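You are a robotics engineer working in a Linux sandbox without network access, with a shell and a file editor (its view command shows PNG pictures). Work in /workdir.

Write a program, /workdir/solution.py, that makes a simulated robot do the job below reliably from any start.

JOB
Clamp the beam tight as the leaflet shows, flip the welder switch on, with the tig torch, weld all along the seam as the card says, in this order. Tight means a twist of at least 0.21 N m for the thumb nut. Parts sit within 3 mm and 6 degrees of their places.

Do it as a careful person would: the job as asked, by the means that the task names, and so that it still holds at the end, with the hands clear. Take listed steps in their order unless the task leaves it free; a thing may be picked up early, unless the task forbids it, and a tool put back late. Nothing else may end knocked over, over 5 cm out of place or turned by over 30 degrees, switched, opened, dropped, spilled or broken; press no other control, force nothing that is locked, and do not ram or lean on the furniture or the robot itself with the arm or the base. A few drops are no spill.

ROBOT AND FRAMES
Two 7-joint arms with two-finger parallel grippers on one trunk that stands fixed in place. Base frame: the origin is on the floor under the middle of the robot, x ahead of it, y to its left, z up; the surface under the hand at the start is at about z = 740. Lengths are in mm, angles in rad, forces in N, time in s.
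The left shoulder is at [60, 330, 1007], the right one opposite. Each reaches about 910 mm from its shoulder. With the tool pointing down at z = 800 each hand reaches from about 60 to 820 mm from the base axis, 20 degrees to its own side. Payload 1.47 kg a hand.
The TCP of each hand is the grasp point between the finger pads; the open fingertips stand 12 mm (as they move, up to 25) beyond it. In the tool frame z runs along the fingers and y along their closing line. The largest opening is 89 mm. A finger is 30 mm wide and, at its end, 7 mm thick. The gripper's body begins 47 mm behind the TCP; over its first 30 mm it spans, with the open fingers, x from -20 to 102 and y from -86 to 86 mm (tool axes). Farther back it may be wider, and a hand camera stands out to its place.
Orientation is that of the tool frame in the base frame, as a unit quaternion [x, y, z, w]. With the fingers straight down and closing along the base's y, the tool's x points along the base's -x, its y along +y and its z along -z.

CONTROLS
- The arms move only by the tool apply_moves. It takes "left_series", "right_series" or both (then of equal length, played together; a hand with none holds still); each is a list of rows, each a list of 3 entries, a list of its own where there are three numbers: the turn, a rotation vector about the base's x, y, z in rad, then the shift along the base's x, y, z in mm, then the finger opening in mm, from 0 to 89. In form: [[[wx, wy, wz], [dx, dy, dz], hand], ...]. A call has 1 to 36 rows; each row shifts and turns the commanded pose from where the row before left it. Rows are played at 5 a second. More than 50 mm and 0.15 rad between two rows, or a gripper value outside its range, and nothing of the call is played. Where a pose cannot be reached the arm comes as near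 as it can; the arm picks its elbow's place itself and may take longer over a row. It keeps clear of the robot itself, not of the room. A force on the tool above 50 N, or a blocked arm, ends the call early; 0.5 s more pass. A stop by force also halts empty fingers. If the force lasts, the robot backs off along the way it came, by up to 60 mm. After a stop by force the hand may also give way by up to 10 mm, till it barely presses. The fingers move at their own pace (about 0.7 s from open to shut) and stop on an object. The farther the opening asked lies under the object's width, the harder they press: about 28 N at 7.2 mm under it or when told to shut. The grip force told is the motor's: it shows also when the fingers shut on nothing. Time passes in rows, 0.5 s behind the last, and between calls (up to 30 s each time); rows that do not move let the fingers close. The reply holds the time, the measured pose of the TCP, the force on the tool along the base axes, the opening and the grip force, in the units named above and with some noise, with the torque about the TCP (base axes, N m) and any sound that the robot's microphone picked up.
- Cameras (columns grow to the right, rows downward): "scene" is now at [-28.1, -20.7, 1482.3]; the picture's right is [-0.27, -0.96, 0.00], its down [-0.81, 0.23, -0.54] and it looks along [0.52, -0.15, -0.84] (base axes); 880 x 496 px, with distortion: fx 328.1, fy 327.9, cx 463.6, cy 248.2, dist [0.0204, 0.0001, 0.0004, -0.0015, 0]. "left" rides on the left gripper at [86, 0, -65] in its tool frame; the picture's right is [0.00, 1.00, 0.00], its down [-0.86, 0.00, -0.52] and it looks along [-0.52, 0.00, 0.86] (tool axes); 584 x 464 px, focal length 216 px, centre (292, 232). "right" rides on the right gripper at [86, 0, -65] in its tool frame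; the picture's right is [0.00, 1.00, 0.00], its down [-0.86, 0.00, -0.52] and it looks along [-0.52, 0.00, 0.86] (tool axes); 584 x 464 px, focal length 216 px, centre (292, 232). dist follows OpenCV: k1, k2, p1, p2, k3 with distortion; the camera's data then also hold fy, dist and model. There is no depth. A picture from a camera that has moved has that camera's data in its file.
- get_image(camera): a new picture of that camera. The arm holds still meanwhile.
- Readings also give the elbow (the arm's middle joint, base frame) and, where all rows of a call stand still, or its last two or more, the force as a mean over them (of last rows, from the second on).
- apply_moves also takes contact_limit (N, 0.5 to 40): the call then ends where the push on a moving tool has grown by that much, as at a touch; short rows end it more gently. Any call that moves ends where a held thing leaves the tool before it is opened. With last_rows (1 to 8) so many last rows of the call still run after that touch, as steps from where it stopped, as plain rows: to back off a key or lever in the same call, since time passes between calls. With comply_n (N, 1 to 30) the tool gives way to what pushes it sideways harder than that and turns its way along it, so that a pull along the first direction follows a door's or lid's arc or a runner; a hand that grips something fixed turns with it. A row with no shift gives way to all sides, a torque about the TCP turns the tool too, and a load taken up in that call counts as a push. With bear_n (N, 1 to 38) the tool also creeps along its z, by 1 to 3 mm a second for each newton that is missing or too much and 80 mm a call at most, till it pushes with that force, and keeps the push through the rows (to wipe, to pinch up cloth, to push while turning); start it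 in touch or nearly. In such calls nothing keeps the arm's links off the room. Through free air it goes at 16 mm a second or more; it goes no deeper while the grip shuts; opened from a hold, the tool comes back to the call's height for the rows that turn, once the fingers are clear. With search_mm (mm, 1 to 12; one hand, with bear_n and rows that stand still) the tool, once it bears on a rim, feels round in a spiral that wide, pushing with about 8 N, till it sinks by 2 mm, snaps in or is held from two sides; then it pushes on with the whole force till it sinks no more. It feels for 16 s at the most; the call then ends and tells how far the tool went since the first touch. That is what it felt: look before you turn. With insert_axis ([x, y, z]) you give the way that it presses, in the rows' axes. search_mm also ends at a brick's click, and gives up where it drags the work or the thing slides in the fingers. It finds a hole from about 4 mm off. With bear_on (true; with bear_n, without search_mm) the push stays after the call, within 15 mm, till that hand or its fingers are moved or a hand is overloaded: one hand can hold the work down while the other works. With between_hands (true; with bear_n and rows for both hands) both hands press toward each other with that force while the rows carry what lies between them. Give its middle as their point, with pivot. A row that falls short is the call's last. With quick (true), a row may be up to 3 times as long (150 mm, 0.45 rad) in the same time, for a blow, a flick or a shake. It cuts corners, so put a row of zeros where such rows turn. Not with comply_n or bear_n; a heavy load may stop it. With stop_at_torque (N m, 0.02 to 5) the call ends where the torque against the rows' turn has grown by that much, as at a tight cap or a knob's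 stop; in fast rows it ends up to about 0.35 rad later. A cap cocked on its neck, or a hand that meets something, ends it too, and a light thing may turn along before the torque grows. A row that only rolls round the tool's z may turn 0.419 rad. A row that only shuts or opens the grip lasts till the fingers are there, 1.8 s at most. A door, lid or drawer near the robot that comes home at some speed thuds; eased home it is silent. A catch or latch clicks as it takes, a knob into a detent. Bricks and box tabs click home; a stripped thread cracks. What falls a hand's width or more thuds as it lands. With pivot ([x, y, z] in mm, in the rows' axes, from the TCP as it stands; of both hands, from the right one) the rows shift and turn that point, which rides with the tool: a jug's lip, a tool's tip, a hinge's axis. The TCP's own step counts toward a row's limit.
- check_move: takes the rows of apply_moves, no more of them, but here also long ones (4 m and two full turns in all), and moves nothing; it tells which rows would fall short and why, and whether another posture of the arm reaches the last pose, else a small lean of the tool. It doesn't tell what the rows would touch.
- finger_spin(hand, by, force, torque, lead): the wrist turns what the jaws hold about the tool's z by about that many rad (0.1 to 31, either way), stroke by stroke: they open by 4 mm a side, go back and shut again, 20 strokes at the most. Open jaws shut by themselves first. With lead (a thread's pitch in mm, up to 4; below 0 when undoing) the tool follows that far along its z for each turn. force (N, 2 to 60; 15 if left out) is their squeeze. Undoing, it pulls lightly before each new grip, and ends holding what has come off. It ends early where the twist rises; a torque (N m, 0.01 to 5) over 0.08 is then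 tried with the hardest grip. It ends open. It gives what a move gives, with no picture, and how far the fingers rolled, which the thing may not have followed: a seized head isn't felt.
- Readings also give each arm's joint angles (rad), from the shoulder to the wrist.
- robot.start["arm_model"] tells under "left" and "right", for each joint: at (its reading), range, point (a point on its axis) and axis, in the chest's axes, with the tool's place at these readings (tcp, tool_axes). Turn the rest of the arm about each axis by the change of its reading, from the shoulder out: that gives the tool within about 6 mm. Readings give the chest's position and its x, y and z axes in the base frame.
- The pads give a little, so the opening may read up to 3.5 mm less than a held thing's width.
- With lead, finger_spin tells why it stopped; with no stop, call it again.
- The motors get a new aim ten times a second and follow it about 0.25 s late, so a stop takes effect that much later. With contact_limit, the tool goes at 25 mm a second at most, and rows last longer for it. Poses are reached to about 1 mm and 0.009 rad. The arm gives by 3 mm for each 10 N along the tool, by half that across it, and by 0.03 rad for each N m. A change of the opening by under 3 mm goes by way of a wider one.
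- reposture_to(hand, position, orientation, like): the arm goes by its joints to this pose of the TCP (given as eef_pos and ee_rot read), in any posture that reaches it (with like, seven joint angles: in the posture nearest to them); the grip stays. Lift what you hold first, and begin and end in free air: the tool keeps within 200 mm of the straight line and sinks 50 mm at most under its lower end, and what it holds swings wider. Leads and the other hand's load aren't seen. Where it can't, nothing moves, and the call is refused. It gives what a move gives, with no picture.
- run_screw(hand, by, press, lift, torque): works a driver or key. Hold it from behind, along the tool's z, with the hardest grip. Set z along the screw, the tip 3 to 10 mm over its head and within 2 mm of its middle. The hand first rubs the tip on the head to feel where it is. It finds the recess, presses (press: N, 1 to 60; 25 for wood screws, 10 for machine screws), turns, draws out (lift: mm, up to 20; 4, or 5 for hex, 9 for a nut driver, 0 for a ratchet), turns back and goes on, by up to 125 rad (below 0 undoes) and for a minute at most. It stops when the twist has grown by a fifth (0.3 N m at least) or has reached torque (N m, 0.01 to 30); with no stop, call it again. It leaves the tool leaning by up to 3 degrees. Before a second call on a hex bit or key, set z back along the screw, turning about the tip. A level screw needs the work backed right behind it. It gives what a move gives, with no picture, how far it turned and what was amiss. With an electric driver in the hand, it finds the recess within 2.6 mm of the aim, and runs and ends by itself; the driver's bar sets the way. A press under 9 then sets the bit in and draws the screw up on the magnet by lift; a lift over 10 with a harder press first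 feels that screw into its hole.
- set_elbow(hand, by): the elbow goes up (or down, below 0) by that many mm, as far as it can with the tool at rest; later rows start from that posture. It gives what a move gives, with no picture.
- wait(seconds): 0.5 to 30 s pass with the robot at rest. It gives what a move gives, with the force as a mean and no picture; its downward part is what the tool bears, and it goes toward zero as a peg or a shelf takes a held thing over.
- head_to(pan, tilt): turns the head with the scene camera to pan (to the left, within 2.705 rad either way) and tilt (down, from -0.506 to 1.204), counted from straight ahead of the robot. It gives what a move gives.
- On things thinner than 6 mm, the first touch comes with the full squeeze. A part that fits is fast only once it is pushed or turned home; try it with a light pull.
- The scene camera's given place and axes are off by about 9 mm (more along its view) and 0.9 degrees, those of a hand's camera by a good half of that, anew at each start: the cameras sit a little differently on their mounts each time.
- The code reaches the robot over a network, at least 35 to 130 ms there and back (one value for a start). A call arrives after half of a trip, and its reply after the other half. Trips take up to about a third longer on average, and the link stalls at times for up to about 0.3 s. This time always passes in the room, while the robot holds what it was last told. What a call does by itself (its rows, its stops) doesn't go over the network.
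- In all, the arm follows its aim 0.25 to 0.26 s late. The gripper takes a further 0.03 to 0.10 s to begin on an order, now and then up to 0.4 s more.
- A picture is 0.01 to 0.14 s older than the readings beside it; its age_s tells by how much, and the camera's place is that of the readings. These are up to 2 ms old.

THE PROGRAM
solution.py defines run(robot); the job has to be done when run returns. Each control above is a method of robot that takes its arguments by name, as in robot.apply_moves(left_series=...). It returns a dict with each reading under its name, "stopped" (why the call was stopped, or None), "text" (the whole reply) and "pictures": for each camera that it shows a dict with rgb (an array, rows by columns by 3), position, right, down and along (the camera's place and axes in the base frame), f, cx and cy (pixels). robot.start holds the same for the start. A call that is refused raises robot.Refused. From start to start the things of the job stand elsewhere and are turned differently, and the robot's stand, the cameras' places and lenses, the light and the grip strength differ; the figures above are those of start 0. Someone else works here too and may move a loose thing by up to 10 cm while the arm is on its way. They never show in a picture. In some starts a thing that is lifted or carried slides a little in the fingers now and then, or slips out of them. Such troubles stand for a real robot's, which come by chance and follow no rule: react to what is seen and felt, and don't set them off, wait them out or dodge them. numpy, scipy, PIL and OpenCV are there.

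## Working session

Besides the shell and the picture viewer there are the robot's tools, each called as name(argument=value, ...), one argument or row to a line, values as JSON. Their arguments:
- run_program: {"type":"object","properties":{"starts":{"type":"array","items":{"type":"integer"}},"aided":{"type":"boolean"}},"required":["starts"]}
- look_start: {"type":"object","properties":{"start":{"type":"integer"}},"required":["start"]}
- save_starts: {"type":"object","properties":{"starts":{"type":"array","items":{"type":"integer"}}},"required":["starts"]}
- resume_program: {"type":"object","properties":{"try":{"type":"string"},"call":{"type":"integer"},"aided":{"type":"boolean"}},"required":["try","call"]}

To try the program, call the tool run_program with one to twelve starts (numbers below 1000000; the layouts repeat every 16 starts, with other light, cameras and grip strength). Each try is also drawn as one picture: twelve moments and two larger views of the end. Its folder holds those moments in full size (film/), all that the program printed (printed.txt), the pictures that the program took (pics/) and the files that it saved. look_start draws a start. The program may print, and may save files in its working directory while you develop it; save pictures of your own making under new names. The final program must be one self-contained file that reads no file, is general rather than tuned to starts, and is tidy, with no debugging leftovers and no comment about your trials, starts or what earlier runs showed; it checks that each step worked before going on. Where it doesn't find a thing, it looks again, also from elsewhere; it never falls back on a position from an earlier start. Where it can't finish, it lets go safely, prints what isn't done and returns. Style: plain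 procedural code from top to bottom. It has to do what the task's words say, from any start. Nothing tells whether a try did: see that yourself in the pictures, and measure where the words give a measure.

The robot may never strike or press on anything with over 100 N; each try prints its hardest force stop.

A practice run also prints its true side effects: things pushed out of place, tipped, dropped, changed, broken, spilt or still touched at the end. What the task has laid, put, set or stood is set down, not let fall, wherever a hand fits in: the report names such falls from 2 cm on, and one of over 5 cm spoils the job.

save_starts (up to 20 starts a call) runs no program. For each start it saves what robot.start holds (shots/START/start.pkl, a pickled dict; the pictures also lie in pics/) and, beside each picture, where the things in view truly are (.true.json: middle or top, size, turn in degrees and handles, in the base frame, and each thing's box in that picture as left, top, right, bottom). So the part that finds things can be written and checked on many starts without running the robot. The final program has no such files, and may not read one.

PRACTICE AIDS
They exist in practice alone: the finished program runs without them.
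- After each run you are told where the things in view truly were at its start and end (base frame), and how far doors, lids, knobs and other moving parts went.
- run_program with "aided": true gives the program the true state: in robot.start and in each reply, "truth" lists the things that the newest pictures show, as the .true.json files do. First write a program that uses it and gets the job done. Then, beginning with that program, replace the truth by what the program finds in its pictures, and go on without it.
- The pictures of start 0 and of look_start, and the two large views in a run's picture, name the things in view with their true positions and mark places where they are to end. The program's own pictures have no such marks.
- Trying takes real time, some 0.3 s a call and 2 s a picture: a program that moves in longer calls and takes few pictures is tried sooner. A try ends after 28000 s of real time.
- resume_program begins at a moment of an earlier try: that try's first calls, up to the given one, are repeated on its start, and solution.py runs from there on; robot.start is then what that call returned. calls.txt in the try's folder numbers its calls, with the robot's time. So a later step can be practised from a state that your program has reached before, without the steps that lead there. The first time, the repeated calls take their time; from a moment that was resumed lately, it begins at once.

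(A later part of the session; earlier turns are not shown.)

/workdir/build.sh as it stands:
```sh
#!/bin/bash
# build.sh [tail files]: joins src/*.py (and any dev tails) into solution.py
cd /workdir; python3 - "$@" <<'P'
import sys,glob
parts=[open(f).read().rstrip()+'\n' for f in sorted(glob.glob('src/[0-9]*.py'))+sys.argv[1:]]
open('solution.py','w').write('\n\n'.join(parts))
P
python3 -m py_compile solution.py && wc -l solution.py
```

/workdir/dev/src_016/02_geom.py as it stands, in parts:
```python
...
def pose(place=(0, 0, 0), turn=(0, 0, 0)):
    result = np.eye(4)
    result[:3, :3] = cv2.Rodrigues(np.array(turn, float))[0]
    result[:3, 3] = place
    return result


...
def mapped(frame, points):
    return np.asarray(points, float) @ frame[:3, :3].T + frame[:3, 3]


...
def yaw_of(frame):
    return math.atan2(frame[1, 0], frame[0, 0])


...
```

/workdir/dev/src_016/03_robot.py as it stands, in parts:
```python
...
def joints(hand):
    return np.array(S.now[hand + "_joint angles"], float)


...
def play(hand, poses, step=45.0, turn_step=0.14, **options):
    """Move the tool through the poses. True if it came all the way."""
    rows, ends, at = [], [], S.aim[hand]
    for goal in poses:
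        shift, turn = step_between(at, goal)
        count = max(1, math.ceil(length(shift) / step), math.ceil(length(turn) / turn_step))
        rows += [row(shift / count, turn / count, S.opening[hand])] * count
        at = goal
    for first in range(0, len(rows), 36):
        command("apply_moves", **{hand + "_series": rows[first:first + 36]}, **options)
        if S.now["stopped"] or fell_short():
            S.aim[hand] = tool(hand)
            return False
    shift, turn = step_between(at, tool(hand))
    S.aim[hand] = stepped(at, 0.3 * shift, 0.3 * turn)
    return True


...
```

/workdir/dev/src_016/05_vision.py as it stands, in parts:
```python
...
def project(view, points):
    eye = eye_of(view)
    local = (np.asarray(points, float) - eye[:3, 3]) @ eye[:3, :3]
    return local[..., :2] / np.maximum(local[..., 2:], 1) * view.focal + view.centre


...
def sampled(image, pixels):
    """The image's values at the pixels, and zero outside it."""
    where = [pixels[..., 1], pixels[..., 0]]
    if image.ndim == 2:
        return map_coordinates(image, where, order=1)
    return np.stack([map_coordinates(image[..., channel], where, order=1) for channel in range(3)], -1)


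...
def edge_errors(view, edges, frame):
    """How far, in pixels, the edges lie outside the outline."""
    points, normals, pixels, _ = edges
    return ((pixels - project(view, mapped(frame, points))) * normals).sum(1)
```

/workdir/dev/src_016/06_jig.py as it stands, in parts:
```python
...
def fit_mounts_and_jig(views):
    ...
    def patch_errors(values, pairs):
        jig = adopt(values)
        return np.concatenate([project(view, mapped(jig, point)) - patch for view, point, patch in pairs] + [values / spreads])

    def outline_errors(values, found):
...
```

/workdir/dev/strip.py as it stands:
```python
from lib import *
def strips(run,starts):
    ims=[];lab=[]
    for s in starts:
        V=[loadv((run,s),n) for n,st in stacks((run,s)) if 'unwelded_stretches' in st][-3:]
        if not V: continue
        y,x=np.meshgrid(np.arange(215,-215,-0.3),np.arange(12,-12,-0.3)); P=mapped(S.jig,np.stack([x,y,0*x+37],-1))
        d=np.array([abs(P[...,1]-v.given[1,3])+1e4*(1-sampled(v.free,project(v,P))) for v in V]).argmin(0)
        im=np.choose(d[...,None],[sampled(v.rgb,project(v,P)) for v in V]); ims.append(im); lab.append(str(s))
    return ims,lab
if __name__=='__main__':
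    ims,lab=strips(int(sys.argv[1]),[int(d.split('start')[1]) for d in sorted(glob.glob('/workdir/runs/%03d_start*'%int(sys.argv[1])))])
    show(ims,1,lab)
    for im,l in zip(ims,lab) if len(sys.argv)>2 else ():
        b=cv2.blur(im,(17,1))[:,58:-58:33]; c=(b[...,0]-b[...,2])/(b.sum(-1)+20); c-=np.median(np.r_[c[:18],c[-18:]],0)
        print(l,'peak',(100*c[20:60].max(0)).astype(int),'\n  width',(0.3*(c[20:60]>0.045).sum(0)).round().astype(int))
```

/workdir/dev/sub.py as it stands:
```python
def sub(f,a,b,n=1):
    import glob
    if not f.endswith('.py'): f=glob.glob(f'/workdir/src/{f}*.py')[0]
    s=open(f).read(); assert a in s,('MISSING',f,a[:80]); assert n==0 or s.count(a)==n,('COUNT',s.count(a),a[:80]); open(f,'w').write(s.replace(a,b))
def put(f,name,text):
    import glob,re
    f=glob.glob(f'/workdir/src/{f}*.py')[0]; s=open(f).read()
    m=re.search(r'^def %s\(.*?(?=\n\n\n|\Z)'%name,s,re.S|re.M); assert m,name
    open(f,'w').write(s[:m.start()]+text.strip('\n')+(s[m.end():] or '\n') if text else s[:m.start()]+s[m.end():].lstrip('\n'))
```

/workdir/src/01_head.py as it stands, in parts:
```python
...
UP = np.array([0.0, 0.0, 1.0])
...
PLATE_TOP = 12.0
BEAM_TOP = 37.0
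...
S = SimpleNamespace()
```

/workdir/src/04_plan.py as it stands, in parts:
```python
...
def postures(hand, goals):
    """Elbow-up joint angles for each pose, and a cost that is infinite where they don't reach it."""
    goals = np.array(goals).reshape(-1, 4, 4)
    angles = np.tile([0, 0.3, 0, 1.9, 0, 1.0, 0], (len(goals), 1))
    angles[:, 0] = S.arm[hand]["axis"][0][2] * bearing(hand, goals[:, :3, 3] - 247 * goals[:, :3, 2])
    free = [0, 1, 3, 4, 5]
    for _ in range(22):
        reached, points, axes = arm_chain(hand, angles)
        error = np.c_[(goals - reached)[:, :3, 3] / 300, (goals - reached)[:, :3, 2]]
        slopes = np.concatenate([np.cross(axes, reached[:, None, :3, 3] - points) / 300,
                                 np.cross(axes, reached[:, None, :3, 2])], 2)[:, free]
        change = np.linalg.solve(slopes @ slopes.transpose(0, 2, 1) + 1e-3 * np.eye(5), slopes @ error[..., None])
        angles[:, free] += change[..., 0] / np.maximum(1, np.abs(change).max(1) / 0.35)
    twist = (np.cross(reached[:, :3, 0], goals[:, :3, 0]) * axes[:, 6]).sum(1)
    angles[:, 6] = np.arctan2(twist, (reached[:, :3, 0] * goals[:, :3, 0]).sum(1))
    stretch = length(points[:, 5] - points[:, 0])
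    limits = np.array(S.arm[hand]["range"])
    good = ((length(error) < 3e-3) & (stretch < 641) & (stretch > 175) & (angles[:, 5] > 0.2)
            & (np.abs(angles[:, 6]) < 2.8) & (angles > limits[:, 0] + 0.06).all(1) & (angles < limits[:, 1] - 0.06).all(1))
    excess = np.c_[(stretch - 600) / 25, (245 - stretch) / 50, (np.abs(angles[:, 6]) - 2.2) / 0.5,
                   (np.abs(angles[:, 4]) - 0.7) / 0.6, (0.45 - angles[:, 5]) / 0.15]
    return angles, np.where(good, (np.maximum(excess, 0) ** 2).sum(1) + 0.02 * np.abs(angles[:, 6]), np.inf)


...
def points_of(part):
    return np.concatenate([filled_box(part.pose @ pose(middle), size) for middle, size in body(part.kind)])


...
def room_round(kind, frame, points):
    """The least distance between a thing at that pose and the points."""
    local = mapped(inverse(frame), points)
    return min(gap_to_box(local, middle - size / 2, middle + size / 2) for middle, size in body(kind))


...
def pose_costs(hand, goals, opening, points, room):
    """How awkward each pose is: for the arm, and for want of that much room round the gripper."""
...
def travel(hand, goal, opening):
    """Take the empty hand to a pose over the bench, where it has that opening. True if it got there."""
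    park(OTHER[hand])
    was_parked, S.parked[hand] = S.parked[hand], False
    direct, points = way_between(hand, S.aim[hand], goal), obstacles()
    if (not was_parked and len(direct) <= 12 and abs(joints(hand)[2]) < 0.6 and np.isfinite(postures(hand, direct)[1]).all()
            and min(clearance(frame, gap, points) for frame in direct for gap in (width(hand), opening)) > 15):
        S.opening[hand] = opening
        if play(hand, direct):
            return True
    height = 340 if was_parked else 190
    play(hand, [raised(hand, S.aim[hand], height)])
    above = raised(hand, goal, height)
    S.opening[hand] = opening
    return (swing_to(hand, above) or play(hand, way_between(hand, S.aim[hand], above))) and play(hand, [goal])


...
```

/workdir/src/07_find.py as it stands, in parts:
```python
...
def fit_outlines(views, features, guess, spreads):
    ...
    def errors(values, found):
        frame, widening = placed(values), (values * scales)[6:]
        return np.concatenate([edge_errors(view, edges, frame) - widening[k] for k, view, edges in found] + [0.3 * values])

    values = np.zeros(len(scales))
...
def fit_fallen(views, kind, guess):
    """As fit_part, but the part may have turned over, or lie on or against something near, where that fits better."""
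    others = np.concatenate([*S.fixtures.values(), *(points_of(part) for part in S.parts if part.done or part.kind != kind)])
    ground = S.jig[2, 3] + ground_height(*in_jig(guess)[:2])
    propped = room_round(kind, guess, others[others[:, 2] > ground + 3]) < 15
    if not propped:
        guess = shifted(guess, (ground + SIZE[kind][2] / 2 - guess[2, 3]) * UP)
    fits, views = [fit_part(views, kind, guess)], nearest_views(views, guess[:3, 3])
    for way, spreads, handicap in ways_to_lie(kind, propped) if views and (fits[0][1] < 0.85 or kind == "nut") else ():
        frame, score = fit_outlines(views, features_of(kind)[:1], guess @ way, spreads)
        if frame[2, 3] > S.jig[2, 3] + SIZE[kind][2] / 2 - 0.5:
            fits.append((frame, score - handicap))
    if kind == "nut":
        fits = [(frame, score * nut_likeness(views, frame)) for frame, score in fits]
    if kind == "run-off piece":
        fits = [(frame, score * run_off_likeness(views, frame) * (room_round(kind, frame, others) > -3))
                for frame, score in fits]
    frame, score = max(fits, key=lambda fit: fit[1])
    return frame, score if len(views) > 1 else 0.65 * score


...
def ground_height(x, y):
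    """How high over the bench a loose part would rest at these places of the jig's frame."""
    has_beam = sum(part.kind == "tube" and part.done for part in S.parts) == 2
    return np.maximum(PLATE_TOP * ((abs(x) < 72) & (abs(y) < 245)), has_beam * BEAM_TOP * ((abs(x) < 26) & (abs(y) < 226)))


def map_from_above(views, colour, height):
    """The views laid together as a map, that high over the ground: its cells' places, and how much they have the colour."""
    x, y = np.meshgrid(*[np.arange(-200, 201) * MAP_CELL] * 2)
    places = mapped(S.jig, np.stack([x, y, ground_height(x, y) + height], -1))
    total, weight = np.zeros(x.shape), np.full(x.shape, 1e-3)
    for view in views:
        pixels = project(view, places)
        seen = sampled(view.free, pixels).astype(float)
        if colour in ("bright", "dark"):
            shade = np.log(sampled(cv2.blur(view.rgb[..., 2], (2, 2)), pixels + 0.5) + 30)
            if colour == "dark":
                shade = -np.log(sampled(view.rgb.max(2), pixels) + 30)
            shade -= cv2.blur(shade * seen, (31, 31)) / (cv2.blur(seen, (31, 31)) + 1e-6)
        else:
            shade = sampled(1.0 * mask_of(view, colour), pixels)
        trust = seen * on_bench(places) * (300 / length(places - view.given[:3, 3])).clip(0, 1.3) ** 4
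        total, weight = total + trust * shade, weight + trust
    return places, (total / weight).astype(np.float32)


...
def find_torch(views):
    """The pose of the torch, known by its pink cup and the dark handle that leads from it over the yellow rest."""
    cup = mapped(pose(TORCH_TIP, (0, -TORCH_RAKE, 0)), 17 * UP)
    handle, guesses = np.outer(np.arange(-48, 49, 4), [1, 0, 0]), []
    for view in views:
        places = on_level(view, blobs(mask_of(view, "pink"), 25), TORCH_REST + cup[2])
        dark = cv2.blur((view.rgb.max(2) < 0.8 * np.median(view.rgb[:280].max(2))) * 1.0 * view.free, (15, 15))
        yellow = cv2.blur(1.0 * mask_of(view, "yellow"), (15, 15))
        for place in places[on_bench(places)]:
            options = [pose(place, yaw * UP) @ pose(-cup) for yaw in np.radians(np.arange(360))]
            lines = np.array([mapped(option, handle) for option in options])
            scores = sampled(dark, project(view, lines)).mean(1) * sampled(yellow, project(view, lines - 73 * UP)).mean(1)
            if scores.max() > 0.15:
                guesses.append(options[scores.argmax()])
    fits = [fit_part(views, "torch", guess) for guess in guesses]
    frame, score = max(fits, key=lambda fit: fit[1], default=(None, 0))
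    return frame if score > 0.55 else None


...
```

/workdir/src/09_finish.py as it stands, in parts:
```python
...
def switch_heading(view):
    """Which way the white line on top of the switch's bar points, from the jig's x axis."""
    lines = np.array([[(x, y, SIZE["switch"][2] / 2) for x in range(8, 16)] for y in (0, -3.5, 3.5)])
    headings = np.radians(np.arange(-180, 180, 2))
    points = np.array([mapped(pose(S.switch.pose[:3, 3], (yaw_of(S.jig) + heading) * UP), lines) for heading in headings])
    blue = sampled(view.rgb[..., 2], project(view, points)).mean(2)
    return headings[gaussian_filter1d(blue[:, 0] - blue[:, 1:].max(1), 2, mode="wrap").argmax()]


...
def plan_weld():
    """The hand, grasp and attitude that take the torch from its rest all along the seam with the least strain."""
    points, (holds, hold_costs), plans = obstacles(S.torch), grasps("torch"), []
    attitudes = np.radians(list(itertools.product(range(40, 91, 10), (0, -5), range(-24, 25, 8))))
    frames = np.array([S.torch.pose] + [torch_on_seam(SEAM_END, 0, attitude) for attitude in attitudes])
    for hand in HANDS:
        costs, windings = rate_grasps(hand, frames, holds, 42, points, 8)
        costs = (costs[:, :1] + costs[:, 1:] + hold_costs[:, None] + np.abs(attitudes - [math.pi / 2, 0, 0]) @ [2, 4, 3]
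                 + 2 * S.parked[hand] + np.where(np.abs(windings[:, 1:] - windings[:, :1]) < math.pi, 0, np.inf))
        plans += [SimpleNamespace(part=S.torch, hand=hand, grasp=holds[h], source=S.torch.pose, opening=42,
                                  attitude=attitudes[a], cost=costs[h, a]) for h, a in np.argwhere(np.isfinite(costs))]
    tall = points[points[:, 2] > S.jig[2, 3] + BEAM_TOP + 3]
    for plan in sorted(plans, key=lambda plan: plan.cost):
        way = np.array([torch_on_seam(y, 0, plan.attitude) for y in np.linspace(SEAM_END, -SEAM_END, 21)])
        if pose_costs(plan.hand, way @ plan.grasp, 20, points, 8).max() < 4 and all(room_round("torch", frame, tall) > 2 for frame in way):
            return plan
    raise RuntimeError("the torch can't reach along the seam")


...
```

```bash
cd /workdir/dev && python3 - <<'E'
from sub import *
sub('03','rows, ends, at = [], [], S.aim[hand]','rows, at = [], S.aim[hand]')
sub('04','''    limits = np.array(S.arm[hand]["range"])
''','''    lowest, highest = np.array(S.arm[hand]["range"]).T
''')
sub('04','(angles > limits[:, 0] + 0.06).all(1) & (angles < limits[:, 1] - 0.06).all(1))','(angles > lowest + 0.06).all(1) & (angles < highest - 0.06).all(1))')
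sub('04','''abs(joints(hand)[2]) < 0.6 and np.isfinite(postures(hand, direct)[1]).all()
''','''abs(joints(hand)[2]) < 0.6
            and np.isfinite(postures(hand, direct)[1]).all()
''')
sub('06','''        return np.concatenate([project(view, mapped(jig, point)) - patch for view, point, patch in pairs] + [values / spreads])
''','''        misses = [project(view, mapped(jig, point)) - patch for view, point, patch in pairs]
        return np.concatenate(misses + [values / spreads])
''')
sub('07','''        return np.concatenate([edge_errors(view, edges, frame) - widening[k] for k, view, edges in found] + [0.3 * values])
''','''        offsets = [edge_errors(view, edges, frame) - widening[k] for k, view, edges in found]
        return np.concatenate(offsets + [0.3 * values])
''')
sub('07','''    others = np.concatenate([*S.fixtures.values(), *(points_of(part) for part in S.parts if part.done or part.kind != kind)])
''','''    known = [points_of(part) for part in S.parts if part.done or part.kind != kind]
    others = np.concatenate([*S.fixtures.values(), *known])
''')
sub('07','''    return np.maximum(PLATE_TOP * ((abs(x) < 72) & (abs(y) < 245)), has_beam * BEAM_TOP * ((abs(x) < 26) & (abs(y) < 226)))
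''','''    on_plate, on_beam = (abs(x) < 72) & (abs(y) < 245), has_beam & (abs(x) < 26) & (abs(y) < 226)
    return np.maximum(PLATE_TOP * on_plate, BEAM_TOP * on_beam)
''')
sub('07','''    """The views laid together as a map, that high over the ground: its cells' places, and how much they have the colour."""''','''    """The views as one map, that high over the ground: its cells' places, and how much they have the colour."""''')
sub('07','''            scores = sampled(dark, project(view, lines)).mean(1) * sampled(yellow, project(view, lines - 73 * UP)).mean(1)
''','''            scores = (sampled(dark, project(view, lines)).mean(1)
                      * sampled(yellow, project(view, lines - 73 * UP)).mean(1))
''')
sub('09','''    points = np.array([mapped(pose(S.switch.pose[:3, 3], (yaw_of(S.jig) + heading) * UP), lines) for heading in headings])
''','''    points = np.array([mapped(pose(S.switch.pose[:3, 3], yaw * UP), lines) for yaw in yaw_of(S.jig) + headings])
''')
sub('09','''        if pose_costs(plan.hand, way @ plan.grasp, 20, points, 8).max() < 4 and all(room_round("torch", frame, tall) > 2 for frame in way):
''','''        if (pose_costs(plan.hand, way @ plan.grasp, 20, points, 8).max() < 4
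                and all(room_round("torch", frame, tall) > 2 for frame in way)):
''')
E
cd .. && awk 'length>120 {print FILENAME":"FNR": "$0}' src/*.py; ./build.sh dev/log.py
```

```text
1748 solution.py
```

run_program(
  starts=[208,209,210,211,212,213,214,215,216,217,218,219],
)

```text
start 208: the program ran to its end; ended at 719 s after 392 calls; force stops 0; side effects: none; picture: runs/024_start208/film.png
truly, at the start (base frame, mm): long box tube middle [343.0, -246.0, 752.0], turned -88.0 degrees; run-off piece middle [309.0, 52.0, 752.0], turned -35.0 degrees; clamp strap middle [584.0, 103.0, 747.0], turned -168.0 degrees; long box tube middle [416.0, -294.0, 752.0], turned 89.0 degrees; run-off piece middle [615.0, 285.0, 752.0], turned -124.0 degrees; clamp strap middle [355.0, 271.0, 747.0], turned 71.0 degrees; thumb nut middle [346.0, 122.0, 748.0], turned 21.0 degrees; thumb nut middle [496.0, 119.0, 748.0], turned 22.0 degrees; welder switch middle [450.0, -660.0, 791.0], turned to 0.0 degrees (shut 0.0, open 90.0); tig torch middle [424.0, -545.0, 804.0], turned 0.0 degrees; beam jig middle [515.0, -220.0, 772.0], turned -90.0 degrees
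truly, at the end (base frame, mm): long box tube middle [528.0, -219.0, 764.0], turned -90.0 degrees; run-off piece middle [515.0, -433.0, 764.0], turned 0.0 degrees; clamp strap middle [557.0, -219.0, 784.0], turned 90.0 degrees; long box tube middle [503.0, -219.0, 764.0], turned 90.0 degrees; run-off piece middle [515.0, -6.0, 764.0], turned -180.0 degrees; clamp strap middle [473.0, -219.0, 784.0], turned -90.0 degrees; thumb nut middle [473.0, -220.0, 799.0], turned -19.0 degrees; thumb nut middle [557.0, -220.0, 799.0], turned -17.0 degrees; welder switch middle [450.0, -660.0, 791.0], turned to 90.0 degrees (shut 0.0, open 90.0); tig torch middle [423.0, -545.0, 804.0], turned 0.0 degrees; beam jig middle [515.0, -220.0, 772.0], turned -90.0 degrees; lock cap middle [355.0, 640.0, 748.0], turned -90.0 degrees; brass bush middle [420.0, 680.0, 747.0], turned -90.0 degrees; end plate middle [500.0, 705.0, 766.0], turned 0.0 degrees
truly, parts that move: welder switch turns from 0 (shut) to 90 (open) degrees: 0 at the start, 0 to 90 on the way, 90 at the end
The beam is clamped tight, the welder is on and the seam is welded.
END robot time 719.3 calls 392 views 44 real 1073 wall 22:36:22

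start 209: the program ran to its end; ended at 630 s after 332 calls; force stops 0; side effects: none; picture: runs/024_start209/film.png
truly, at the start (base frame, mm): long box tube middle [273.0, 175.0, 752.0], turned -91.0 degrees; run-off piece middle [352.0, 465.0, 752.0], turned -64.0 degrees; clamp strap middle [344.0, 576.0, 747.0], turned -122.0 degrees; long box tube middle [331.0, 206.0, 752.0], turned -87.0 degrees; run-off piece middle [308.0, 691.0, 752.0], turned 109.0 degrees; clamp strap middle [582.0, 717.0, 747.0], turned -119.0 degrees; thumb nut middle [457.0, 540.0, 748.0], turned -122.0 degrees; thumb nut middle [618.0, 469.0, 748.0], turned 167.0 degrees; welder switch middle [400.0, -210.0, 791.0], turned to 0.0 degrees (shut 0.0, open 90.0); tig torch middle [374.0, -95.0, 804.0], turned 0.0 degrees; beam jig middle [465.0, 230.0, 772.0], turned -90.0 degrees; tig lead middle [624.0, -126.0, 755.0]; weld card middle [789.0, 170.0, 847.0], turned -90.0 degrees
truly, at the end (base frame, mm): long box tube middle [453.0, 230.0, 764.0], turned -90.0 degrees; run-off piece middle [466.0, 16.0, 764.0], turned 0.0 degrees; clamp strap middle [507.0, 231.0, 784.0], turned -90.0 degrees; long box tube middle [478.0, 231.0, 764.0], turned -90.0 degrees; run-off piece middle [466.0, 444.0, 764.0], turned 180.0 degrees; clamp strap middle [423.0, 231.0, 784.0], turned -90.0 degrees; thumb nut middle [423.0, 230.0, 799.0], turned -168.0 degrees; thumb nut middle [507.0, 230.0, 799.0], turned 133.0 degrees; welder switch middle [400.0, -210.0, 791.0], turned to 90.0 degrees (shut 0.0, open 90.0); tig torch middle [374.0, -96.0, 804.0], turned 0.0 degrees; beam jig middle [465.0, 230.0, 772.0], turned -90.0 degrees
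truly, parts that move: welder switch turns from 0 (shut) to 90 (open) degrees: 0 at the start, 0 to 90 on the way, 90 at the end
The beam is clamped tight, the welder is on and the seam is welded.
END robot time 629.5 calls 332 views 38 real 1024 wall 22:34:45

start 210: the program ran to its end; ended at 663 s after 356 calls; force stops 0; side effects: none; picture: runs/024_start210/film.png
truly, at the start (base frame, mm): long box tube middle [318.0, -35.0, 752.0], turned -89.0 degrees; run-off piece middle [469.0, 365.0, 752.0], turned -96.0 degrees; clamp strap middle [346.0, 251.0, 747.0], turned 42.0 degrees; long box tube middle [389.0, -62.0, 752.0], turned -86.0 degrees; run-off piece middle [562.0, 270.0, 752.0], turned 153.0 degrees; clamp strap middle [475.0, 232.0, 747.0], turned 132.0 degrees; thumb nut middle [709.0, -73.0, 748.0], turned -123.0 degrees; thumb nut middle [626.0, 237.0, 748.0], turned -151.0 degrees; welder switch middle [450.0, -510.0, 791.0], turned to 0.0 degrees (shut 0.0, open 90.0); tig torch middle [424.0, -395.0, 804.0], turned 0.0 degrees; beam jig middle [515.0, -70.0, 772.0], turned -90.0 degrees
truly, at the end (base frame, mm): long box tube middle [503.0, -69.0, 764.0], turned -90.0 degrees; run-off piece middle [515.0, 144.0, 764.0], turned 180.0 degrees; clamp strap middle [474.0, -70.0, 784.0], turned 90.0 degrees; long box tube middle [528.0, -70.0, 764.0], turned -90.0 degrees; run-off piece middle [516.0, -284.0, 764.0], turned 0.0 degrees; clamp strap middle [558.0, -70.0, 784.0], turned 90.0 degrees; thumb nut middle [473.0, -70.0, 799.0], turned -130.0 degrees; thumb nut middle [557.0, -70.0, 799.0], turned 165.0 degrees; welder switch middle [450.0, -510.0, 791.0], turned to 89.9 degrees (shut 0.0, open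 90.0); tig torch middle [426.0, -396.0, 804.0], turned 0.0 degrees; beam jig middle [515.0, -70.0, 772.0], turned -90.0 degrees; lock cap middle [355.0, 790.0, 748.0], turned -90.0 degrees; brass bush middle [420.0, 830.0, 747.0], turned -90.0 degrees
truly, parts that move: welder switch turns from 0 (shut) to 90 (open) degrees: 0 at the start, 0 to 90 on the way, 89.9 at the end
The beam is clamped tight, the welder is on and the seam is welded.
END robot time 662.8 calls 356 views 41 real 1016 wall 22:35:26

start 211: the program ran to its end; ended at 717 s after 375 calls; force stops 0; side effects: none; picture: runs/024_start211/film.png
truly, at the start (base frame, mm): long box tube middle [445.0, 58.0, 752.0], turned 89.0 degrees; run-off piece middle [672.0, 522.0, 752.0], turned 73.0 degrees; clamp strap middle [608.0, 450.0, 747.0], turned -126.0 degrees; long box tube middle [533.0, 73.0, 752.0], turned -83.0 degrees; run-off piece middle [539.0, 313.0, 752.0], turned 162.0 degrees; clamp strap middle [476.0, 566.0, 747.0], turned -144.0 degrees; thumb nut middle [470.0, 379.0, 748.0], turned 7.0 degrees; thumb nut middle [564.0, 535.0, 748.0], turned 113.0 degrees; welder switch middle [600.0, -310.0, 791.0], turned to 0.0 degrees (shut 0.0, open 90.0); tig torch middle [574.0, -195.0, 804.0], turned 0.0 degrees; beam jig middle [665.0, 130.0, 772.0], turned -90.0 degrees
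truly, at the end (base frame, mm): long box tube middle [652.0, 131.0, 764.0], turned 90.0 degrees; run-off piece middle [665.0, 344.0, 764.0], turned 0.0 degrees; clamp strap middle [707.0, 130.0, 784.0], turned -90.0 degrees; long box tube middle [678.0, 130.0, 764.0], turned -90.0 degrees; run-off piece middle [665.0, -83.0, 764.0], turned 1.0 degrees; clamp strap middle [623.0, 131.0, 784.0], turned -90.0 degrees; thumb nut middle [707.0, 130.0, 799.0], turned -61.0 degrees; thumb nut middle [623.0, 130.0, 799.0], turned 64.0 degrees; welder switch middle [600.0, -310.0, 791.0], turned to 90.0 degrees (shut 0.0, open 90.0); tig torch middle [574.0, -194.0, 804.0], turned 0.0 degrees; beam jig middle [665.0, 130.0, 772.0], turned -90.0 degrees
truly, parts that move: welder switch turns from 0 (shut) to 90 (open) degrees: 0 at the start, 0 to 90 on the way, 90 at the end
The beam is clamped tight, the welder is on and the seam is welded.
END robot time 717.2 calls 375 views 41 real 1041 wall 22:36:41

start 212: the program ran to its end; ended at 695 s after 345 calls; force stops 0; side effects: none; picture: runs/024_start212/film.png
truly, at the start (base frame, mm): long box tube middle [256.0, 81.0, 752.0], turned -99.0 degrees; run-off piece middle [555.0, 526.0, 752.0], turned -40.0 degrees; clamp strap middle [632.0, 214.0, 747.0], turned -180.0 degrees; long box tube middle [344.0, 156.0, 752.0], turned -88.0 degrees; run-off piece middle [291.0, 455.0, 752.0], turned -88.0 degrees; clamp strap middle [334.0, 621.0, 747.0], turned -11.0 degrees; thumb nut middle [363.0, 542.0, 748.0], turned 24.0 degrees; thumb nut middle [407.0, 452.0, 748.0], turned -134.0 degrees; welder switch middle [400.0, -310.0, 791.0], turned to 0.0 degrees (shut 0.0, open 90.0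); tig torch middle [374.0, -195.0, 804.0], turned 0.0 degrees; beam jig middle [465.0, 130.0, 772.0], turned -90.0 degrees; tig lead middle [625.0, -226.0, 755.0]
truly, at the end (base frame, mm): long box tube middle [453.0, 130.0, 764.0], turned -90.0 degrees; run-off piece middle [465.0, -84.0, 764.0], turned 0.0 degrees; clamp strap middle [506.0, 130.0, 784.0], turned -90.0 degrees; long box tube middle [478.0, 131.0, 764.0], turned -90.0 degrees; run-off piece middle [465.0, 344.0, 764.0], turned -180.0 degrees; clamp strap middle [424.0, 130.0, 784.0], turned -90.0 degrees; thumb nut middle [423.0, 130.0, 799.0], turned -23.0 degrees; thumb nut middle [507.0, 130.0, 799.0], turned 170.0 degrees; welder switch middle [400.0, -310.0, 791.0], turned to 90.0 degrees (shut 0.0, open 90.0); tig torch middle [375.0, -194.0, 804.0], turned 0.0 degrees; beam jig middle [465.0, 130.0, 772.0], turned -90.0 degrees
truly, parts that move: welder switch turns from 0 (shut) to 90 (open) degrees: 0 at the start, 0 to 90 on the way, 90 at the end
The beam is clamped tight, the welder is on and the seam is welded.
END robot time 694.5 calls 345 views 38 real 1096 wall 22:35:56

start 213: the program ran to its end; ended at 638 s after 339 calls; force stops 0; side effects: none; picture: runs/024_start213/film.png
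truly, at the start (base frame, mm): long box tube middle [274.0, 31.0, 752.0], turned -98.0 degrees; run-off piece middle [582.0, 352.0, 752.0], turned 175.0 degrees; clamp strap middle [398.0, 354.0, 747.0], turned 11.0 degrees; long box tube middle [360.0, 30.0, 752.0], turned 92.0 degrees; run-off piece middle [486.0, 343.0, 752.0], turned 155.0 degrees; clamp strap middle [307.0, 367.0, 747.0], turned -109.0 degrees; thumb nut middle [564.0, 517.0, 748.0], turned 64.0 degrees; thumb nut middle [550.0, 421.0, 748.0], turned 40.0 degrees; welder switch middle [400.0, -410.0, 791.0], turned to 0.0 degrees (shut 0.0, open 90.0); tig torch middle [374.0, -295.0, 804.0], turned 0.0 degrees; beam jig middle [465.0, 30.0, 772.0], turned -90.0 degrees
truly, at the end (base frame, mm): long box tube middle [478.0, 31.0, 764.0], turned -90.0 degrees; run-off piece middle [466.0, 244.0, 764.0], turned -180.0 degrees; clamp strap middle [508.0, 30.0, 784.0], turned 90.0 degrees; long box tube middle [452.0, 30.0, 764.0], turned 90.0 degrees; run-off piece middle [464.0, -183.0, 764.0], turned 180.0 degrees; clamp strap middle [423.0, 30.0, 784.0], turned -90.0 degrees; thumb nut middle [423.0, 30.0, 799.0], turned 30.0 degrees; thumb nut middle [507.0, 30.0, 799.0], turned -8.0 degrees; welder switch middle [400.0, -410.0, 791.0], turned to 89.9 degrees (shut 0.0, open 90.0); tig torch middle [375.0, -294.0, 804.0], turned 0.0 degrees; beam jig middle [465.0, 30.0, 772.0], turned -90.0 degrees
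truly, parts that move: welder switch turns from 0 (shut) to 90 (open) degrees: 0 at the start, 0 to 90 on the way, 89.9 at the end
The beam is clamped tight, the welder is on and the seam is welded.
END robot time 638.1 calls 339 views 38 real 980 wall 22:34:48

start 214: the program ran to its end; ended at 932 s after 470 calls; force stops 0; side effects: none; picture: runs/024_start214/film.png
truly, at the start (base frame, mm): long box tube middle [271.0, -44.0, 752.0], turned -96.0 degrees; run-off piece middle [541.0, 369.0, 752.0], turned -83.0 degrees; clamp strap middle [368.0, 301.0, 747.0], turned 137.0 degrees; long box tube middle [344.0, -2.0, 752.0], turned -93.0 degrees; run-off piece middle [345.0, 442.0, 752.0], turned 108.0 degrees; clamp strap middle [538.0, 294.0, 747.0], turned -39.0 degrees; thumb nut middle [344.0, 365.0, 748.0], turned -80.0 degrees; thumb nut middle [443.0, 377.0, 748.0], turned 73.0 degrees; welder switch middle [400.0, -460.0, 791.0], turned to 0.0 degrees (shut 0.0, open 90.0); tig torch middle [374.0, -345.0, 804.0], turned 0.0 degrees; beam jig middle [465.0, -20.0, 772.0], turned -90.0 degrees
truly, at the end (base frame, mm): long box tube middle [453.0, -20.0, 764.0], turned -90.0 degrees; run-off piece middle [466.0, -233.0, 764.0], turned -180.0 degrees; clamp strap middle [423.0, -20.0, 784.0], turned 90.0 degrees; long box tube middle [478.0, -19.0, 764.0], turned -90.0 degrees; run-off piece middle [465.0, 194.0, 764.0], turned -180.0 degrees; clamp strap middle [508.0, -20.0, 784.0], turned -90.0 degrees; thumb nut middle [423.0, -20.0, 799.0], turned -109.0 degrees; thumb nut middle [507.0, -20.0, 799.0], turned 41.0 degrees; welder switch middle [400.0, -460.0, 791.0], turned to 90.0 degrees (shut 0.0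, open 90.0); tig torch middle [365.0, -344.0, 804.0], turned 0.0 degrees; beam jig middle [465.0, -20.0, 772.0], turned -90.0 degrees; lock cap middle [305.0, 840.0, 748.0], turned -90.0 degrees; brass bush middle [370.0, 880.0, 747.0], turned -90.0 degrees; end plate middle [450.0, 845.0, 766.0], turned 0.0 degrees
truly, parts that move: welder switch turns from 0 (shut) to 90 (open) degrees: 0 at the start, 0 to 90 on the way, 90 at the end
The beam is clamped tight, the welder is on and the seam is welded.
END robot time 932.3 calls 470 views 62 real 1446 wall 22:43:25

start 215: the program ran to its end; ended at 692 s after 355 calls; force stops 0; side effects: none; picture: runs/024_start215/film.png
truly, at the start (base frame, mm): long box tube middle [333.0, -249.0, 752.0], turned -94.0 degrees; run-off piece middle [433.0, 260.0, 752.0], turned 88.0 degrees; clamp strap middle [389.0, 172.0, 747.0], turned 159.0 degrees; long box tube middle [398.0, -212.0, 752.0], turned -87.0 degrees; run-off piece middle [452.0, 146.0, 752.0], turned 120.0 degrees; clamp strap middle [683.0, 23.0, 747.0], turned -113.0 degrees; thumb nut middle [551.0, 239.0, 748.0], turned -147.0 degrees; thumb nut middle [619.0, 58.0, 748.0], turned -95.0 degrees; welder switch middle [450.0, -660.0, 791.0], turned to 0.0 degrees (shut 0.0, open 90.0); tig torch middle [424.0, -545.0, 804.0], turned 0.0 degrees; beam jig middle [515.0, -220.0, 772.0], turned -90.0 degrees
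truly, at the end (base frame, mm): long box tube middle [503.0, -221.0, 764.0], turned -90.0 degrees; run-off piece middle [515.0, -6.0, 764.0], turned 0.0 degrees; clamp strap middle [473.0, -221.0, 784.0], turned 87.0 degrees; long box tube middle [528.0, -221.0, 764.0], turned -90.0 degrees; run-off piece middle [516.0, -433.0, 764.0], turned -180.0 degrees; clamp strap middle [558.0, -220.0, 784.0], turned 90.0 degrees; thumb nut middle [473.0, -220.0, 799.0], turned -178.0 degrees; thumb nut middle [557.0, -220.0, 799.0], turned -125.0 degrees; welder switch middle [450.0, -660.0, 791.0], turned to 90.0 degrees (shut 0.0, open 90.0); tig torch middle [425.0, -544.0, 804.0], turned 0.0 degrees; beam jig middle [515.0, -220.0, 772.0], turned -90.0 degrees; lock cap middle [355.0, 640.0, 748.0], turned -90.0 degrees; brass bush middle [420.0, 680.0, 747.0], turned -90.0 degrees
truly, parts that move: welder switch turns from 0 (shut) to 90 (open) degrees: 0 at the start, 0 to 90 on the way, 90 at the end
The beam is clamped tight, the welder is on and the seam is welded.
END robot time 692.1 calls 355 views 41 real 1044 wall 22:35:54

start 216: the program ran to its end; ended at 656 s after 346 calls; force stops 0; side effects: none; picture: runs/024_start216/film.png
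truly, at the start (base frame, mm): long box tube middle [356.0, -65.0, 752.0], turned -97.0 degrees; run-off piece middle [416.0, 302.0, 752.0], turned -18.0 degrees; clamp strap middle [370.0, 365.0, 747.0], turned 166.0 degrees; long box tube middle [426.0, -203.0, 752.0], turned 89.0 degrees; run-off piece middle [610.0, 206.0, 752.0], turned -104.0 degrees; clamp strap middle [478.0, 189.0, 747.0], turned 23.0 degrees; thumb nut middle [376.0, 211.0, 748.0], turned -150.0 degrees; thumb nut middle [306.0, 232.0, 748.0], turned -94.0 degrees; welder switch middle [450.0, -560.0, 791.0], turned to 0.0 degrees (shut 0.0, open 90.0); tig torch middle [424.0, -445.0, 804.0], turned 0.0 degrees; beam jig middle [515.0, -120.0, 772.0], turned -90.0 degrees; tig lead middle [675.0, -476.0, 755.0]
truly, at the end (base frame, mm): long box tube middle [528.0, -119.0, 764.0], turned -90.0 degrees; run-off piece middle [516.0, 94.0, 764.0], turned 0.0 degrees; clamp strap middle [473.0, -120.0, 784.0], turned 90.0 degrees; long box tube middle [502.0, -119.0, 764.0], turned 90.0 degrees; run-off piece middle [516.0, -333.0, 764.0], turned 0.0 degrees; clamp strap middle [557.0, -120.0, 784.0], turned 90.0 degrees; thumb nut middle [557.0, -120.0, 799.0], turned 173.0 degrees; thumb nut middle [473.0, -120.0, 799.0], turned -124.0 degrees; welder switch middle [450.0, -560.0, 791.0], turned to 90.0 degrees (shut 0.0, open 90.0); tig torch middle [424.0, -444.0, 804.0], turned 0.0 degrees; beam jig middle [515.0, -120.0, 772.0], turned -90.0 degrees; lock cap middle [355.0, 740.0, 748.0], turned -90.0 degrees; brass bush middle [420.0, 780.0, 747.0], turned -90.0 degrees
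truly, parts that move: welder switch turns from 0 (shut) to 90 (open) degrees: 0 at the start, 0 to 90 on the way, 90 at the end
The beam is clamped tight, the welder is on and the seam is welded.
END robot time 656.0 calls 346 views 38 real 976 wall 22:35:36

start 217: the program ran to its end; ended at 664 s after 340 calls; force stops 0; side effects: none; picture: runs/024_start217/film.png
truly, at the start (base frame, mm): long box tube middle [375.0, -10.0, 752.0], turned -84.0 degrees; run-off piece middle [410.0, 260.0, 752.0], turned -163.0 degrees; clamp strap middle [531.0, 338.0, 747.0], turned 141.0 degrees; long box tube middle [455.0, 17.0, 752.0], turned -89.0 degrees; run-off piece middle [452.0, 505.0, 752.0], turned -167.0 degrees; clamp strap middle [463.0, 324.0, 747.0], turned -125.0 degrees; thumb nut middle [601.0, 344.0, 748.0], turned -1.0 degrees; thumb nut middle [581.0, 425.0, 748.0], turned -123.0 degrees; welder switch middle [500.0, -410.0, 791.0], turned to 0.0 degrees (shut 0.0, open 90.0); tig torch middle [474.0, -295.0, 804.0], turned 0.0 degrees; beam jig middle [565.0, 30.0, 772.0], turned -90.0 degrees
truly, at the end (base frame, mm): long box tube middle [553.0, 31.0, 764.0], turned -90.0 degrees; run-off piece middle [564.0, -184.0, 764.0], turned -180.0 degrees; clamp strap middle [608.0, 29.0, 784.0], turned 90.0 degrees; long box tube middle [578.0, 31.0, 764.0], turned -90.0 degrees; run-off piece middle [566.0, 244.0, 764.0], turned 180.0 degrees; clamp strap middle [523.0, 30.0, 784.0], turned -90.0 degrees; thumb nut middle [607.0, 30.0, 799.0], turned -40.0 degrees; thumb nut middle [523.0, 30.0, 799.0], turned -155.0 degrees; welder switch middle [500.0, -410.0, 791.0], turned to 90.0 degrees (shut 0.0, open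 90.0); tig torch middle [472.0, -295.0, 804.0], turned 0.0 degrees; beam jig middle [565.0, 30.0, 772.0], turned -90.0 degrees
truly, parts that move: welder switch turns from 0 (shut) to 90 (open) degrees: 0 at the start, 0 to 90 on the way, 90 at the end
The beam is clamped tight, the welder is on and the seam is welded.
END robot time 663.7 calls 340 views 38 real 1035 wall 22:34:55

start 218: the program ran to its end; ended at 699 s after 383 calls; force stops 0; side effects: none; picture: runs/024_start218/film.png
truly, at the start (base frame, mm): long box tube middle [274.0, -21.0, 752.0], turned -84.0 degrees; run-off piece middle [447.0, 452.0, 752.0], turned -168.0 degrees; clamp strap middle [574.0, 267.0, 747.0], turned 159.0 degrees; long box tube middle [352.0, 56.0, 752.0], turned -87.0 degrees; run-off piece middle [259.0, 400.0, 752.0], turned -139.0 degrees; clamp strap middle [414.0, 360.0, 747.0], turned 134.0 degrees; thumb nut middle [543.0, 454.0, 748.0], turned 54.0 degrees; thumb nut middle [647.0, 102.0, 748.0], turned -61.0 degrees; welder switch middle [400.0, -410.0, 791.0], turned to 0.0 degrees (shut 0.0, open 90.0); tig torch middle [374.0, -295.0, 804.0], turned 0.0 degrees; beam jig middle [465.0, 30.0, 772.0], turned -90.0 degrees; tig lead middle [625.0, -326.0, 755.0]
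truly, at the end (base frame, mm): long box tube middle [453.0, 31.0, 764.0], turned -90.0 degrees; run-off piece middle [465.0, -183.0, 764.0], turned -180.0 degrees; clamp strap middle [506.0, 30.0, 784.0], turned -90.0 degrees; long box tube middle [478.0, 31.0, 764.0], turned -90.0 degrees; run-off piece middle [465.0, 244.0, 764.0], turned -180.0 degrees; clamp strap middle [424.0, 30.0, 784.0], turned 90.0 degrees; thumb nut middle [423.0, 30.0, 799.0], turned 5.0 degrees; thumb nut middle [507.0, 30.0, 799.0], turned -114.0 degrees; welder switch middle [400.0, -410.0, 791.0], turned to 90.0 degrees (shut 0.0, open 90.0); tig torch middle [372.0, -296.0, 804.0], turned 0.0 degrees; beam jig middle [465.0, 30.0, 772.0], turned -90.0 degrees
truly, parts that move: welder switch turns from 0 (shut) to 90 (open) degrees: 0 at the start, 0 to 90 on the way, 90 at the end
The beam is clamped tight, the welder is on and the seam is welded.
END robot time 698.7 calls 383 views 44 real 1057 wall 22:36:56

start 219: the program ran to its end; ended at 682 s after 374 calls; force stops 0; side effects: none; picture: runs/024_start219/film.png
truly, at the start (base frame, mm): long box tube middle [702.0, 121.0, 752.0], turned 90.0 degrees; run-off piece middle [375.0, 178.0, 752.0], turned 78.0 degrees; clamp strap middle [366.0, 405.0, 747.0], turned 90.0 degrees; long box tube middle [437.0, 144.0, 752.0], turned -93.0 degrees; run-off piece middle [396.0, 514.0, 752.0], turned 120.0 degrees; clamp strap middle [473.0, 479.0, 747.0], turned 76.0 degrees; thumb nut middle [467.0, 575.0, 748.0], turned -46.0 degrees; thumb nut middle [590.0, 436.0, 748.0], turned 118.0 degrees; welder switch middle [500.0, -310.0, 791.0], turned to 0.0 degrees (shut 0.0, open 90.0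); tig torch middle [474.0, -195.0, 804.0], turned 0.0 degrees; beam jig middle [565.0, 130.0, 772.0], turned -90.0 degrees
truly, at the end (base frame, mm): long box tube middle [578.0, 131.0, 764.0], turned 90.0 degrees; run-off piece middle [566.0, -83.0, 764.0], turned 0.0 degrees; clamp strap middle [524.0, 130.0, 784.0], turned 90.0 degrees; long box tube middle [553.0, 131.0, 764.0], turned -90.0 degrees; run-off piece middle [564.0, 344.0, 764.0], turned -180.0 degrees; clamp strap middle [608.0, 131.0, 784.0], turned 90.0 degrees; thumb nut middle [523.0, 130.0, 799.0], turned -94.0 degrees; thumb nut middle [607.0, 130.0, 799.0], turned 85.0 degrees; welder switch middle [500.0, -310.0, 791.0], turned to 90.0 degrees (shut 0.0, open 90.0); tig torch middle [474.0, -194.0, 804.0], turned 0.0 degrees; beam jig middle [565.0, 130.0, 772.0], turned -90.0 degrees
truly, parts that move: welder switch turns from 0 (shut) to 90 (open) degrees: 0 at the start, 0 to 90 on the way, 90 at the end
The beam is clamped tight, the welder is on and the seam is welded.
END robot time 682.0 calls 374 views 43 real 1075 wall 22:35:37
```

```bash
cd /workdir/dev && for s in $(seq 208 219); do echo "== $s"; ./lg 24 $s 170 | grep -E 'left the tool|thud|find_again|False|unwelded|drag|work_tube|REFUSED|reach' ; done; echo; ./lg 24 214 200 | awk '$1>560' | grep -v TORQUE; python3 strip.py 24
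```

```text
== 208
 272.9   #177 r1 the held thing left the tool F [0.2, -0.7, 0.2] T [0.01, 0.01, 0.01] w 0.0 at [-156.    487.74   62.9 ] q [ 1.1   0.87  0.01  1.22 -0.    1.05  1.45]
 272.9  carry  <-42.0 0.0 44.0|-180.0> -> False 
 290.1  find_again {strap <-160.6 492.0 7.0|-19.6>} -> None 
 365.3   #234 r10 the held thing left the tool F [1.4, -2.3, 0.1] T [0.27, 0.13, -0.01] w 0.0 at [-81.8  113.64  70.7 ] q [ 0.63  0.15 -0.09  2.37  0.02  0.62  0.02]
 365.3  carry  <-42.0 0.0 66.5|-150.0> -> False 
 374.7  find_again {nut <-132.2 211.4 8.5|0.0>} -> None 
 714.9  unwelded_stretches -> [] 
== 209
 625.1  unwelded_stretches -> [] 
== 210
 264.0   close_on  -> False 
 264.0  take  -> False 
 271.7  find_again {strap <-108.2 280.4 7.0|131.5>} -> None 
 657.8  unwelded_stretches -> [] 
== 211
 283.1   #173 r1 the held thing left the tool F [-0.5, -0.1, 0.4] T [0.07, 0.02, 0.02] w 0.0 at [-186.31  430.95   63.4 ] q [-0.5   0.28 -0.01  2.2   0.01  0.66 -1.46]
 283.1  carry  <-42.0 0.0 44.0|-180.0> -> False 
 293.2  find_again {strap <-188.2 432.8 7.0|117.8>} -> None 
 713.3  unwelded_stretches -> [] 
== 212
 689.5  unwelded_stretches -> [] 
== 213
 632.7  unwelded_stretches -> [] 
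== 214
 316.0   #194 r9 the held thing left the tool F [-0.5, -1.3, 1.4] T [0.16, -0.04, -0.03] w 0.0 at [-81.34 196.22  69.3 ] q [ 0.1  -0.    0.28  2.54  0.21  0.72  0.73]
 316.0  carry  <-42.0 -0.0 66.5|-150.0> -> False 
 326.1  find_again {nut <-114.3 316.1 8.5|0.0>} -> None 
 675.3  unwelded_stretches -> [[20.00 -200.00]] 
 761.9  unwelded_stretches -> [[70.00 60.00]] 
 814.1  unwelded_stretches -> [[60.00 50.00]] 
 914.0   lower  16 9 -> False 
 927.0  unwelded_stretches -> [] 
== 215
 232.5  take  -> False 
 240.9  find_again {strap <169.1 320.6 7.0|-19.0>} -> None 
 688.0  unwelded_stretches -> [] 
== 216
 651.1  unwelded_stretches -> [] 
== 217
 658.1  unwelded_stretches -> [] 
== 218
  89.1   close_on  -> False 
  89.1  take  -> False 
  96.0  find_again {run-off piece <-116.1 423.7 12.5|10.0>} -> None (cpu 3.1)
 245.6   #160 r15 the held thing left the tool F [-1.1, -1.3, 0.4] T [0.12, -0.06, 0.01] w 0.0 at [ 41.11  14.02 103.9 ] q [ 0.59  0.35 -0.03  1.96  0.02  0.83  0.43]
 245.6  carry  <42.0 0.0 44.0|-180.0> -> False 
 254.7  find_again {strap <64.1 83.8 19.0|-11.9>} -> None 
 693.8  unwelded_stretches -> [] 
== 219
 151.1   #102 r5 the held thing left the tool F [0.5, 0.0, -0.7] T [-0.01, 0.01, -0.03] w 0.0 at [ 11.93  25.02 115.9 ] q [ 0.21  0.35  0.07  1.94  0.2   0.81 -1.44]
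 151.1  carry  <13.0 0.0 24.5|90.0> -> False 
 163.8  find_again {tube <100.4 -7.1 12.5|-89.9>} -> None 
 248.5   #166 r2 the held thing left the tool F [0.9, -2.6, -0.3] T [0.28, 0.11, -0.01] w 0.0 at [-95.67 347.12  62.9 ] q [-0.23  0.16 -0.12  2.38  0.04  0.59 -0.63]
 248.5  carry  <42.0 0.0 44.0|-180.0> -> False 
 257.7  find_again {strap <-92.5 349.2 7.0|165.8>} -> None 
 678.0  unwelded_stretches -> [] 

 562.8  switch_heading V33 -> -0.80 
 562.8  plan_weld ->  
 571.2   close_on  -> True 
 571.2  take  -> True 
 576.1   carry  <0.4 91.0 101.3|90.0> -> True 
 577.3   torch_slide  -> -1.75 
 583.1   #331 r20 CONTACT F [0.1, -0.2, -0.5] T [0.07, 0.07, 0.1] w 19.9 at [  1.06  93.52 108.9 ]
 653.8  run_bead  200.00 -200.00 -> None 
 657.8   carry  <-78.7 -325.1 76.0|-179.9> -> True 
 658.9   torch_slide  -> -1.50 
 662.4    #339 r8 CONTACT F [0.0, 0.1, 0.2] T [0.0, -0.07, 0.04] w 19.9 at [ -81.74 -325.68   97.9 ]
 662.4   lower  16 9 -> True 
 666.0  put_torch_back  -> None 
 675.3  unwelded_stretches -> [[20.00 -200.00]] 
 675.3  plan_weld ->  
 688.0   close_on  -> True 
 688.0  take  -> True 
 692.3   carry  <0.4 -89.0 101.3|90.0> -> True 
 693.4   torch_slide  -> 1.75 
 699.9   #366 r13 CONTACT F [0.3, -0.1, -0.7] T [0.07, -0.01, -0.01] w 20.0 at [  0.46 -91.98 111.5 ]
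 739.8  run_bead  20.00 -200.00 -> None 
 743.8   carry  <-78.9 -325.8 76.0|-179.9> -> True 
 744.9   torch_slide  -> -0.75 
 748.7    #374 r10 CONTACT F [0.7, 0.6, -0.2] T [0.01, 0.06, 0.0] w 20.0 at [ -78.94 -326.28   94.8 ]
 748.7   lower  16 9 -> True 
 752.5  put_torch_back  -> None 
 761.9  unwelded_stretches -> [[70.00 60.00]] 
 761.9  plan_weld ->  
 773.3   close_on  -> True 
 773.3  take  -> True 
 777.7   carry  <0.4 -39.0 101.3|90.0> -> True 
 778.8   torch_slide  -> 4.75 
 786.9   #401 r21 CONTACT F [-0.9, 1.0, -2.3] T [-0.02, 0.05, 0.03] w 19.8 at [  0.56 -42.58 108.7 ]
 791.8  run_bead  70.00 60.00 -> None 
 795.7   carry  <-78.3 -326.0 76.0|-180.0> -> True 
 796.8   torch_slide  -> -0.50 
 800.7    #409 r10 CONTACT F [-0.1, 0.6, -2.3] T [0.04, -0.01, -0.01] w 19.8 at [ -74.44 -325.78   92.2 ]
 800.7   lower  16 9 -> True 
 804.5  put_torch_back  -> None 
 814.1  unwelded_stretches -> [[60.00 50.00]] 
 814.1  plan_weld ->  
 825.0   close_on  -> True 
 825.0  take  -> True 
 829.6   carry  <0.4 -49.0 101.3|90.0> -> True 
 830.7   torch_slide  -> -2.25 
 838.0   #436 r17 CONTACT F [-0.1, 1.0, -1.6] T [-0.01, 0.01, 0.05] w 19.8 at [  0.76 -47.48 110.7 ]
 843.1  run_bead  60.00 50.00 -> None 
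 847.0   carry  <-79.7 -325.8 76.0|-179.7> -> True 
 848.1   torch_slide  -> -3.75 
 851.0    #444 r5 CONTACT F [-0.5, -0.3, 0.1] T [0.02, -0.09, -0.01] w 19.8 at [ -84.84 -326.08  103.8 ]
 868.1    #445 ['the right tool went since the first touch: [-1.6, 0.9, -0.9] F [-0.4, -0.2, 6.7] T [-0.15, 0.17, 0.49] w 19.8 at [ -86.04 -325.08  102.8 ] q [-0.03 -0.31 -0.02  2.76 -0.01  0.67 -0.02
 870.1    #447 r3 CONTACT F [-0.4, -0.4, 0.6] T [-0.03, 0.03, 0.29] w 19.8 at [ -86.94 -324.98  102.8 ]
 874.6    #448 ['the right tool went since the first touch: [-0.5, 0.1, 0.1]', 'stopped in row 2 (right hand): it sank and bears again, or is held from two sides F [0.2, -0.2, -2.7] T [-0.06, -0.02, 0
 876.9    #450 r4 CONTACT F [-0.6, -0.7, 0.1] T [0.01, 0.0, 0.28] w 19.8 at [ -86.04 -324.88  102.7 ]
 894.2    #451 ['the right tool went since the first touch: [4.6, 0.1, -0.4] F [1.8, -2.3, 4.1] T [-0.14, 0.07, 0.04] w 19.8 at [ -81.64 -324.98  102.2 ] q [-0.02 -0.3  -0.03  2.76  0.    0.65 -0.04]
 896.2    #453 r3 CONTACT F [-0.5, -1.8, 1.5] T [-0.13, 0.03, 0.13] w 19.8 at [ -82.04 -324.98  102.3 ]
 913.2    #454 ['the right tool went since the first touch: [-5.7, -0.1, -0.1] F [1.5, -1.4, 2.0] T [0.01, -0.25, 0.09] w 19.8 at [ -87.54 -324.48  102.3 ] q [-0.03 -0.33 -0.02  2.79 -0.    0.65 -0.04
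 914.0   lower  16 9 -> False 
 917.6  put_torch_back  -> None 
 927.0  unwelded_stretches -> [] 
```

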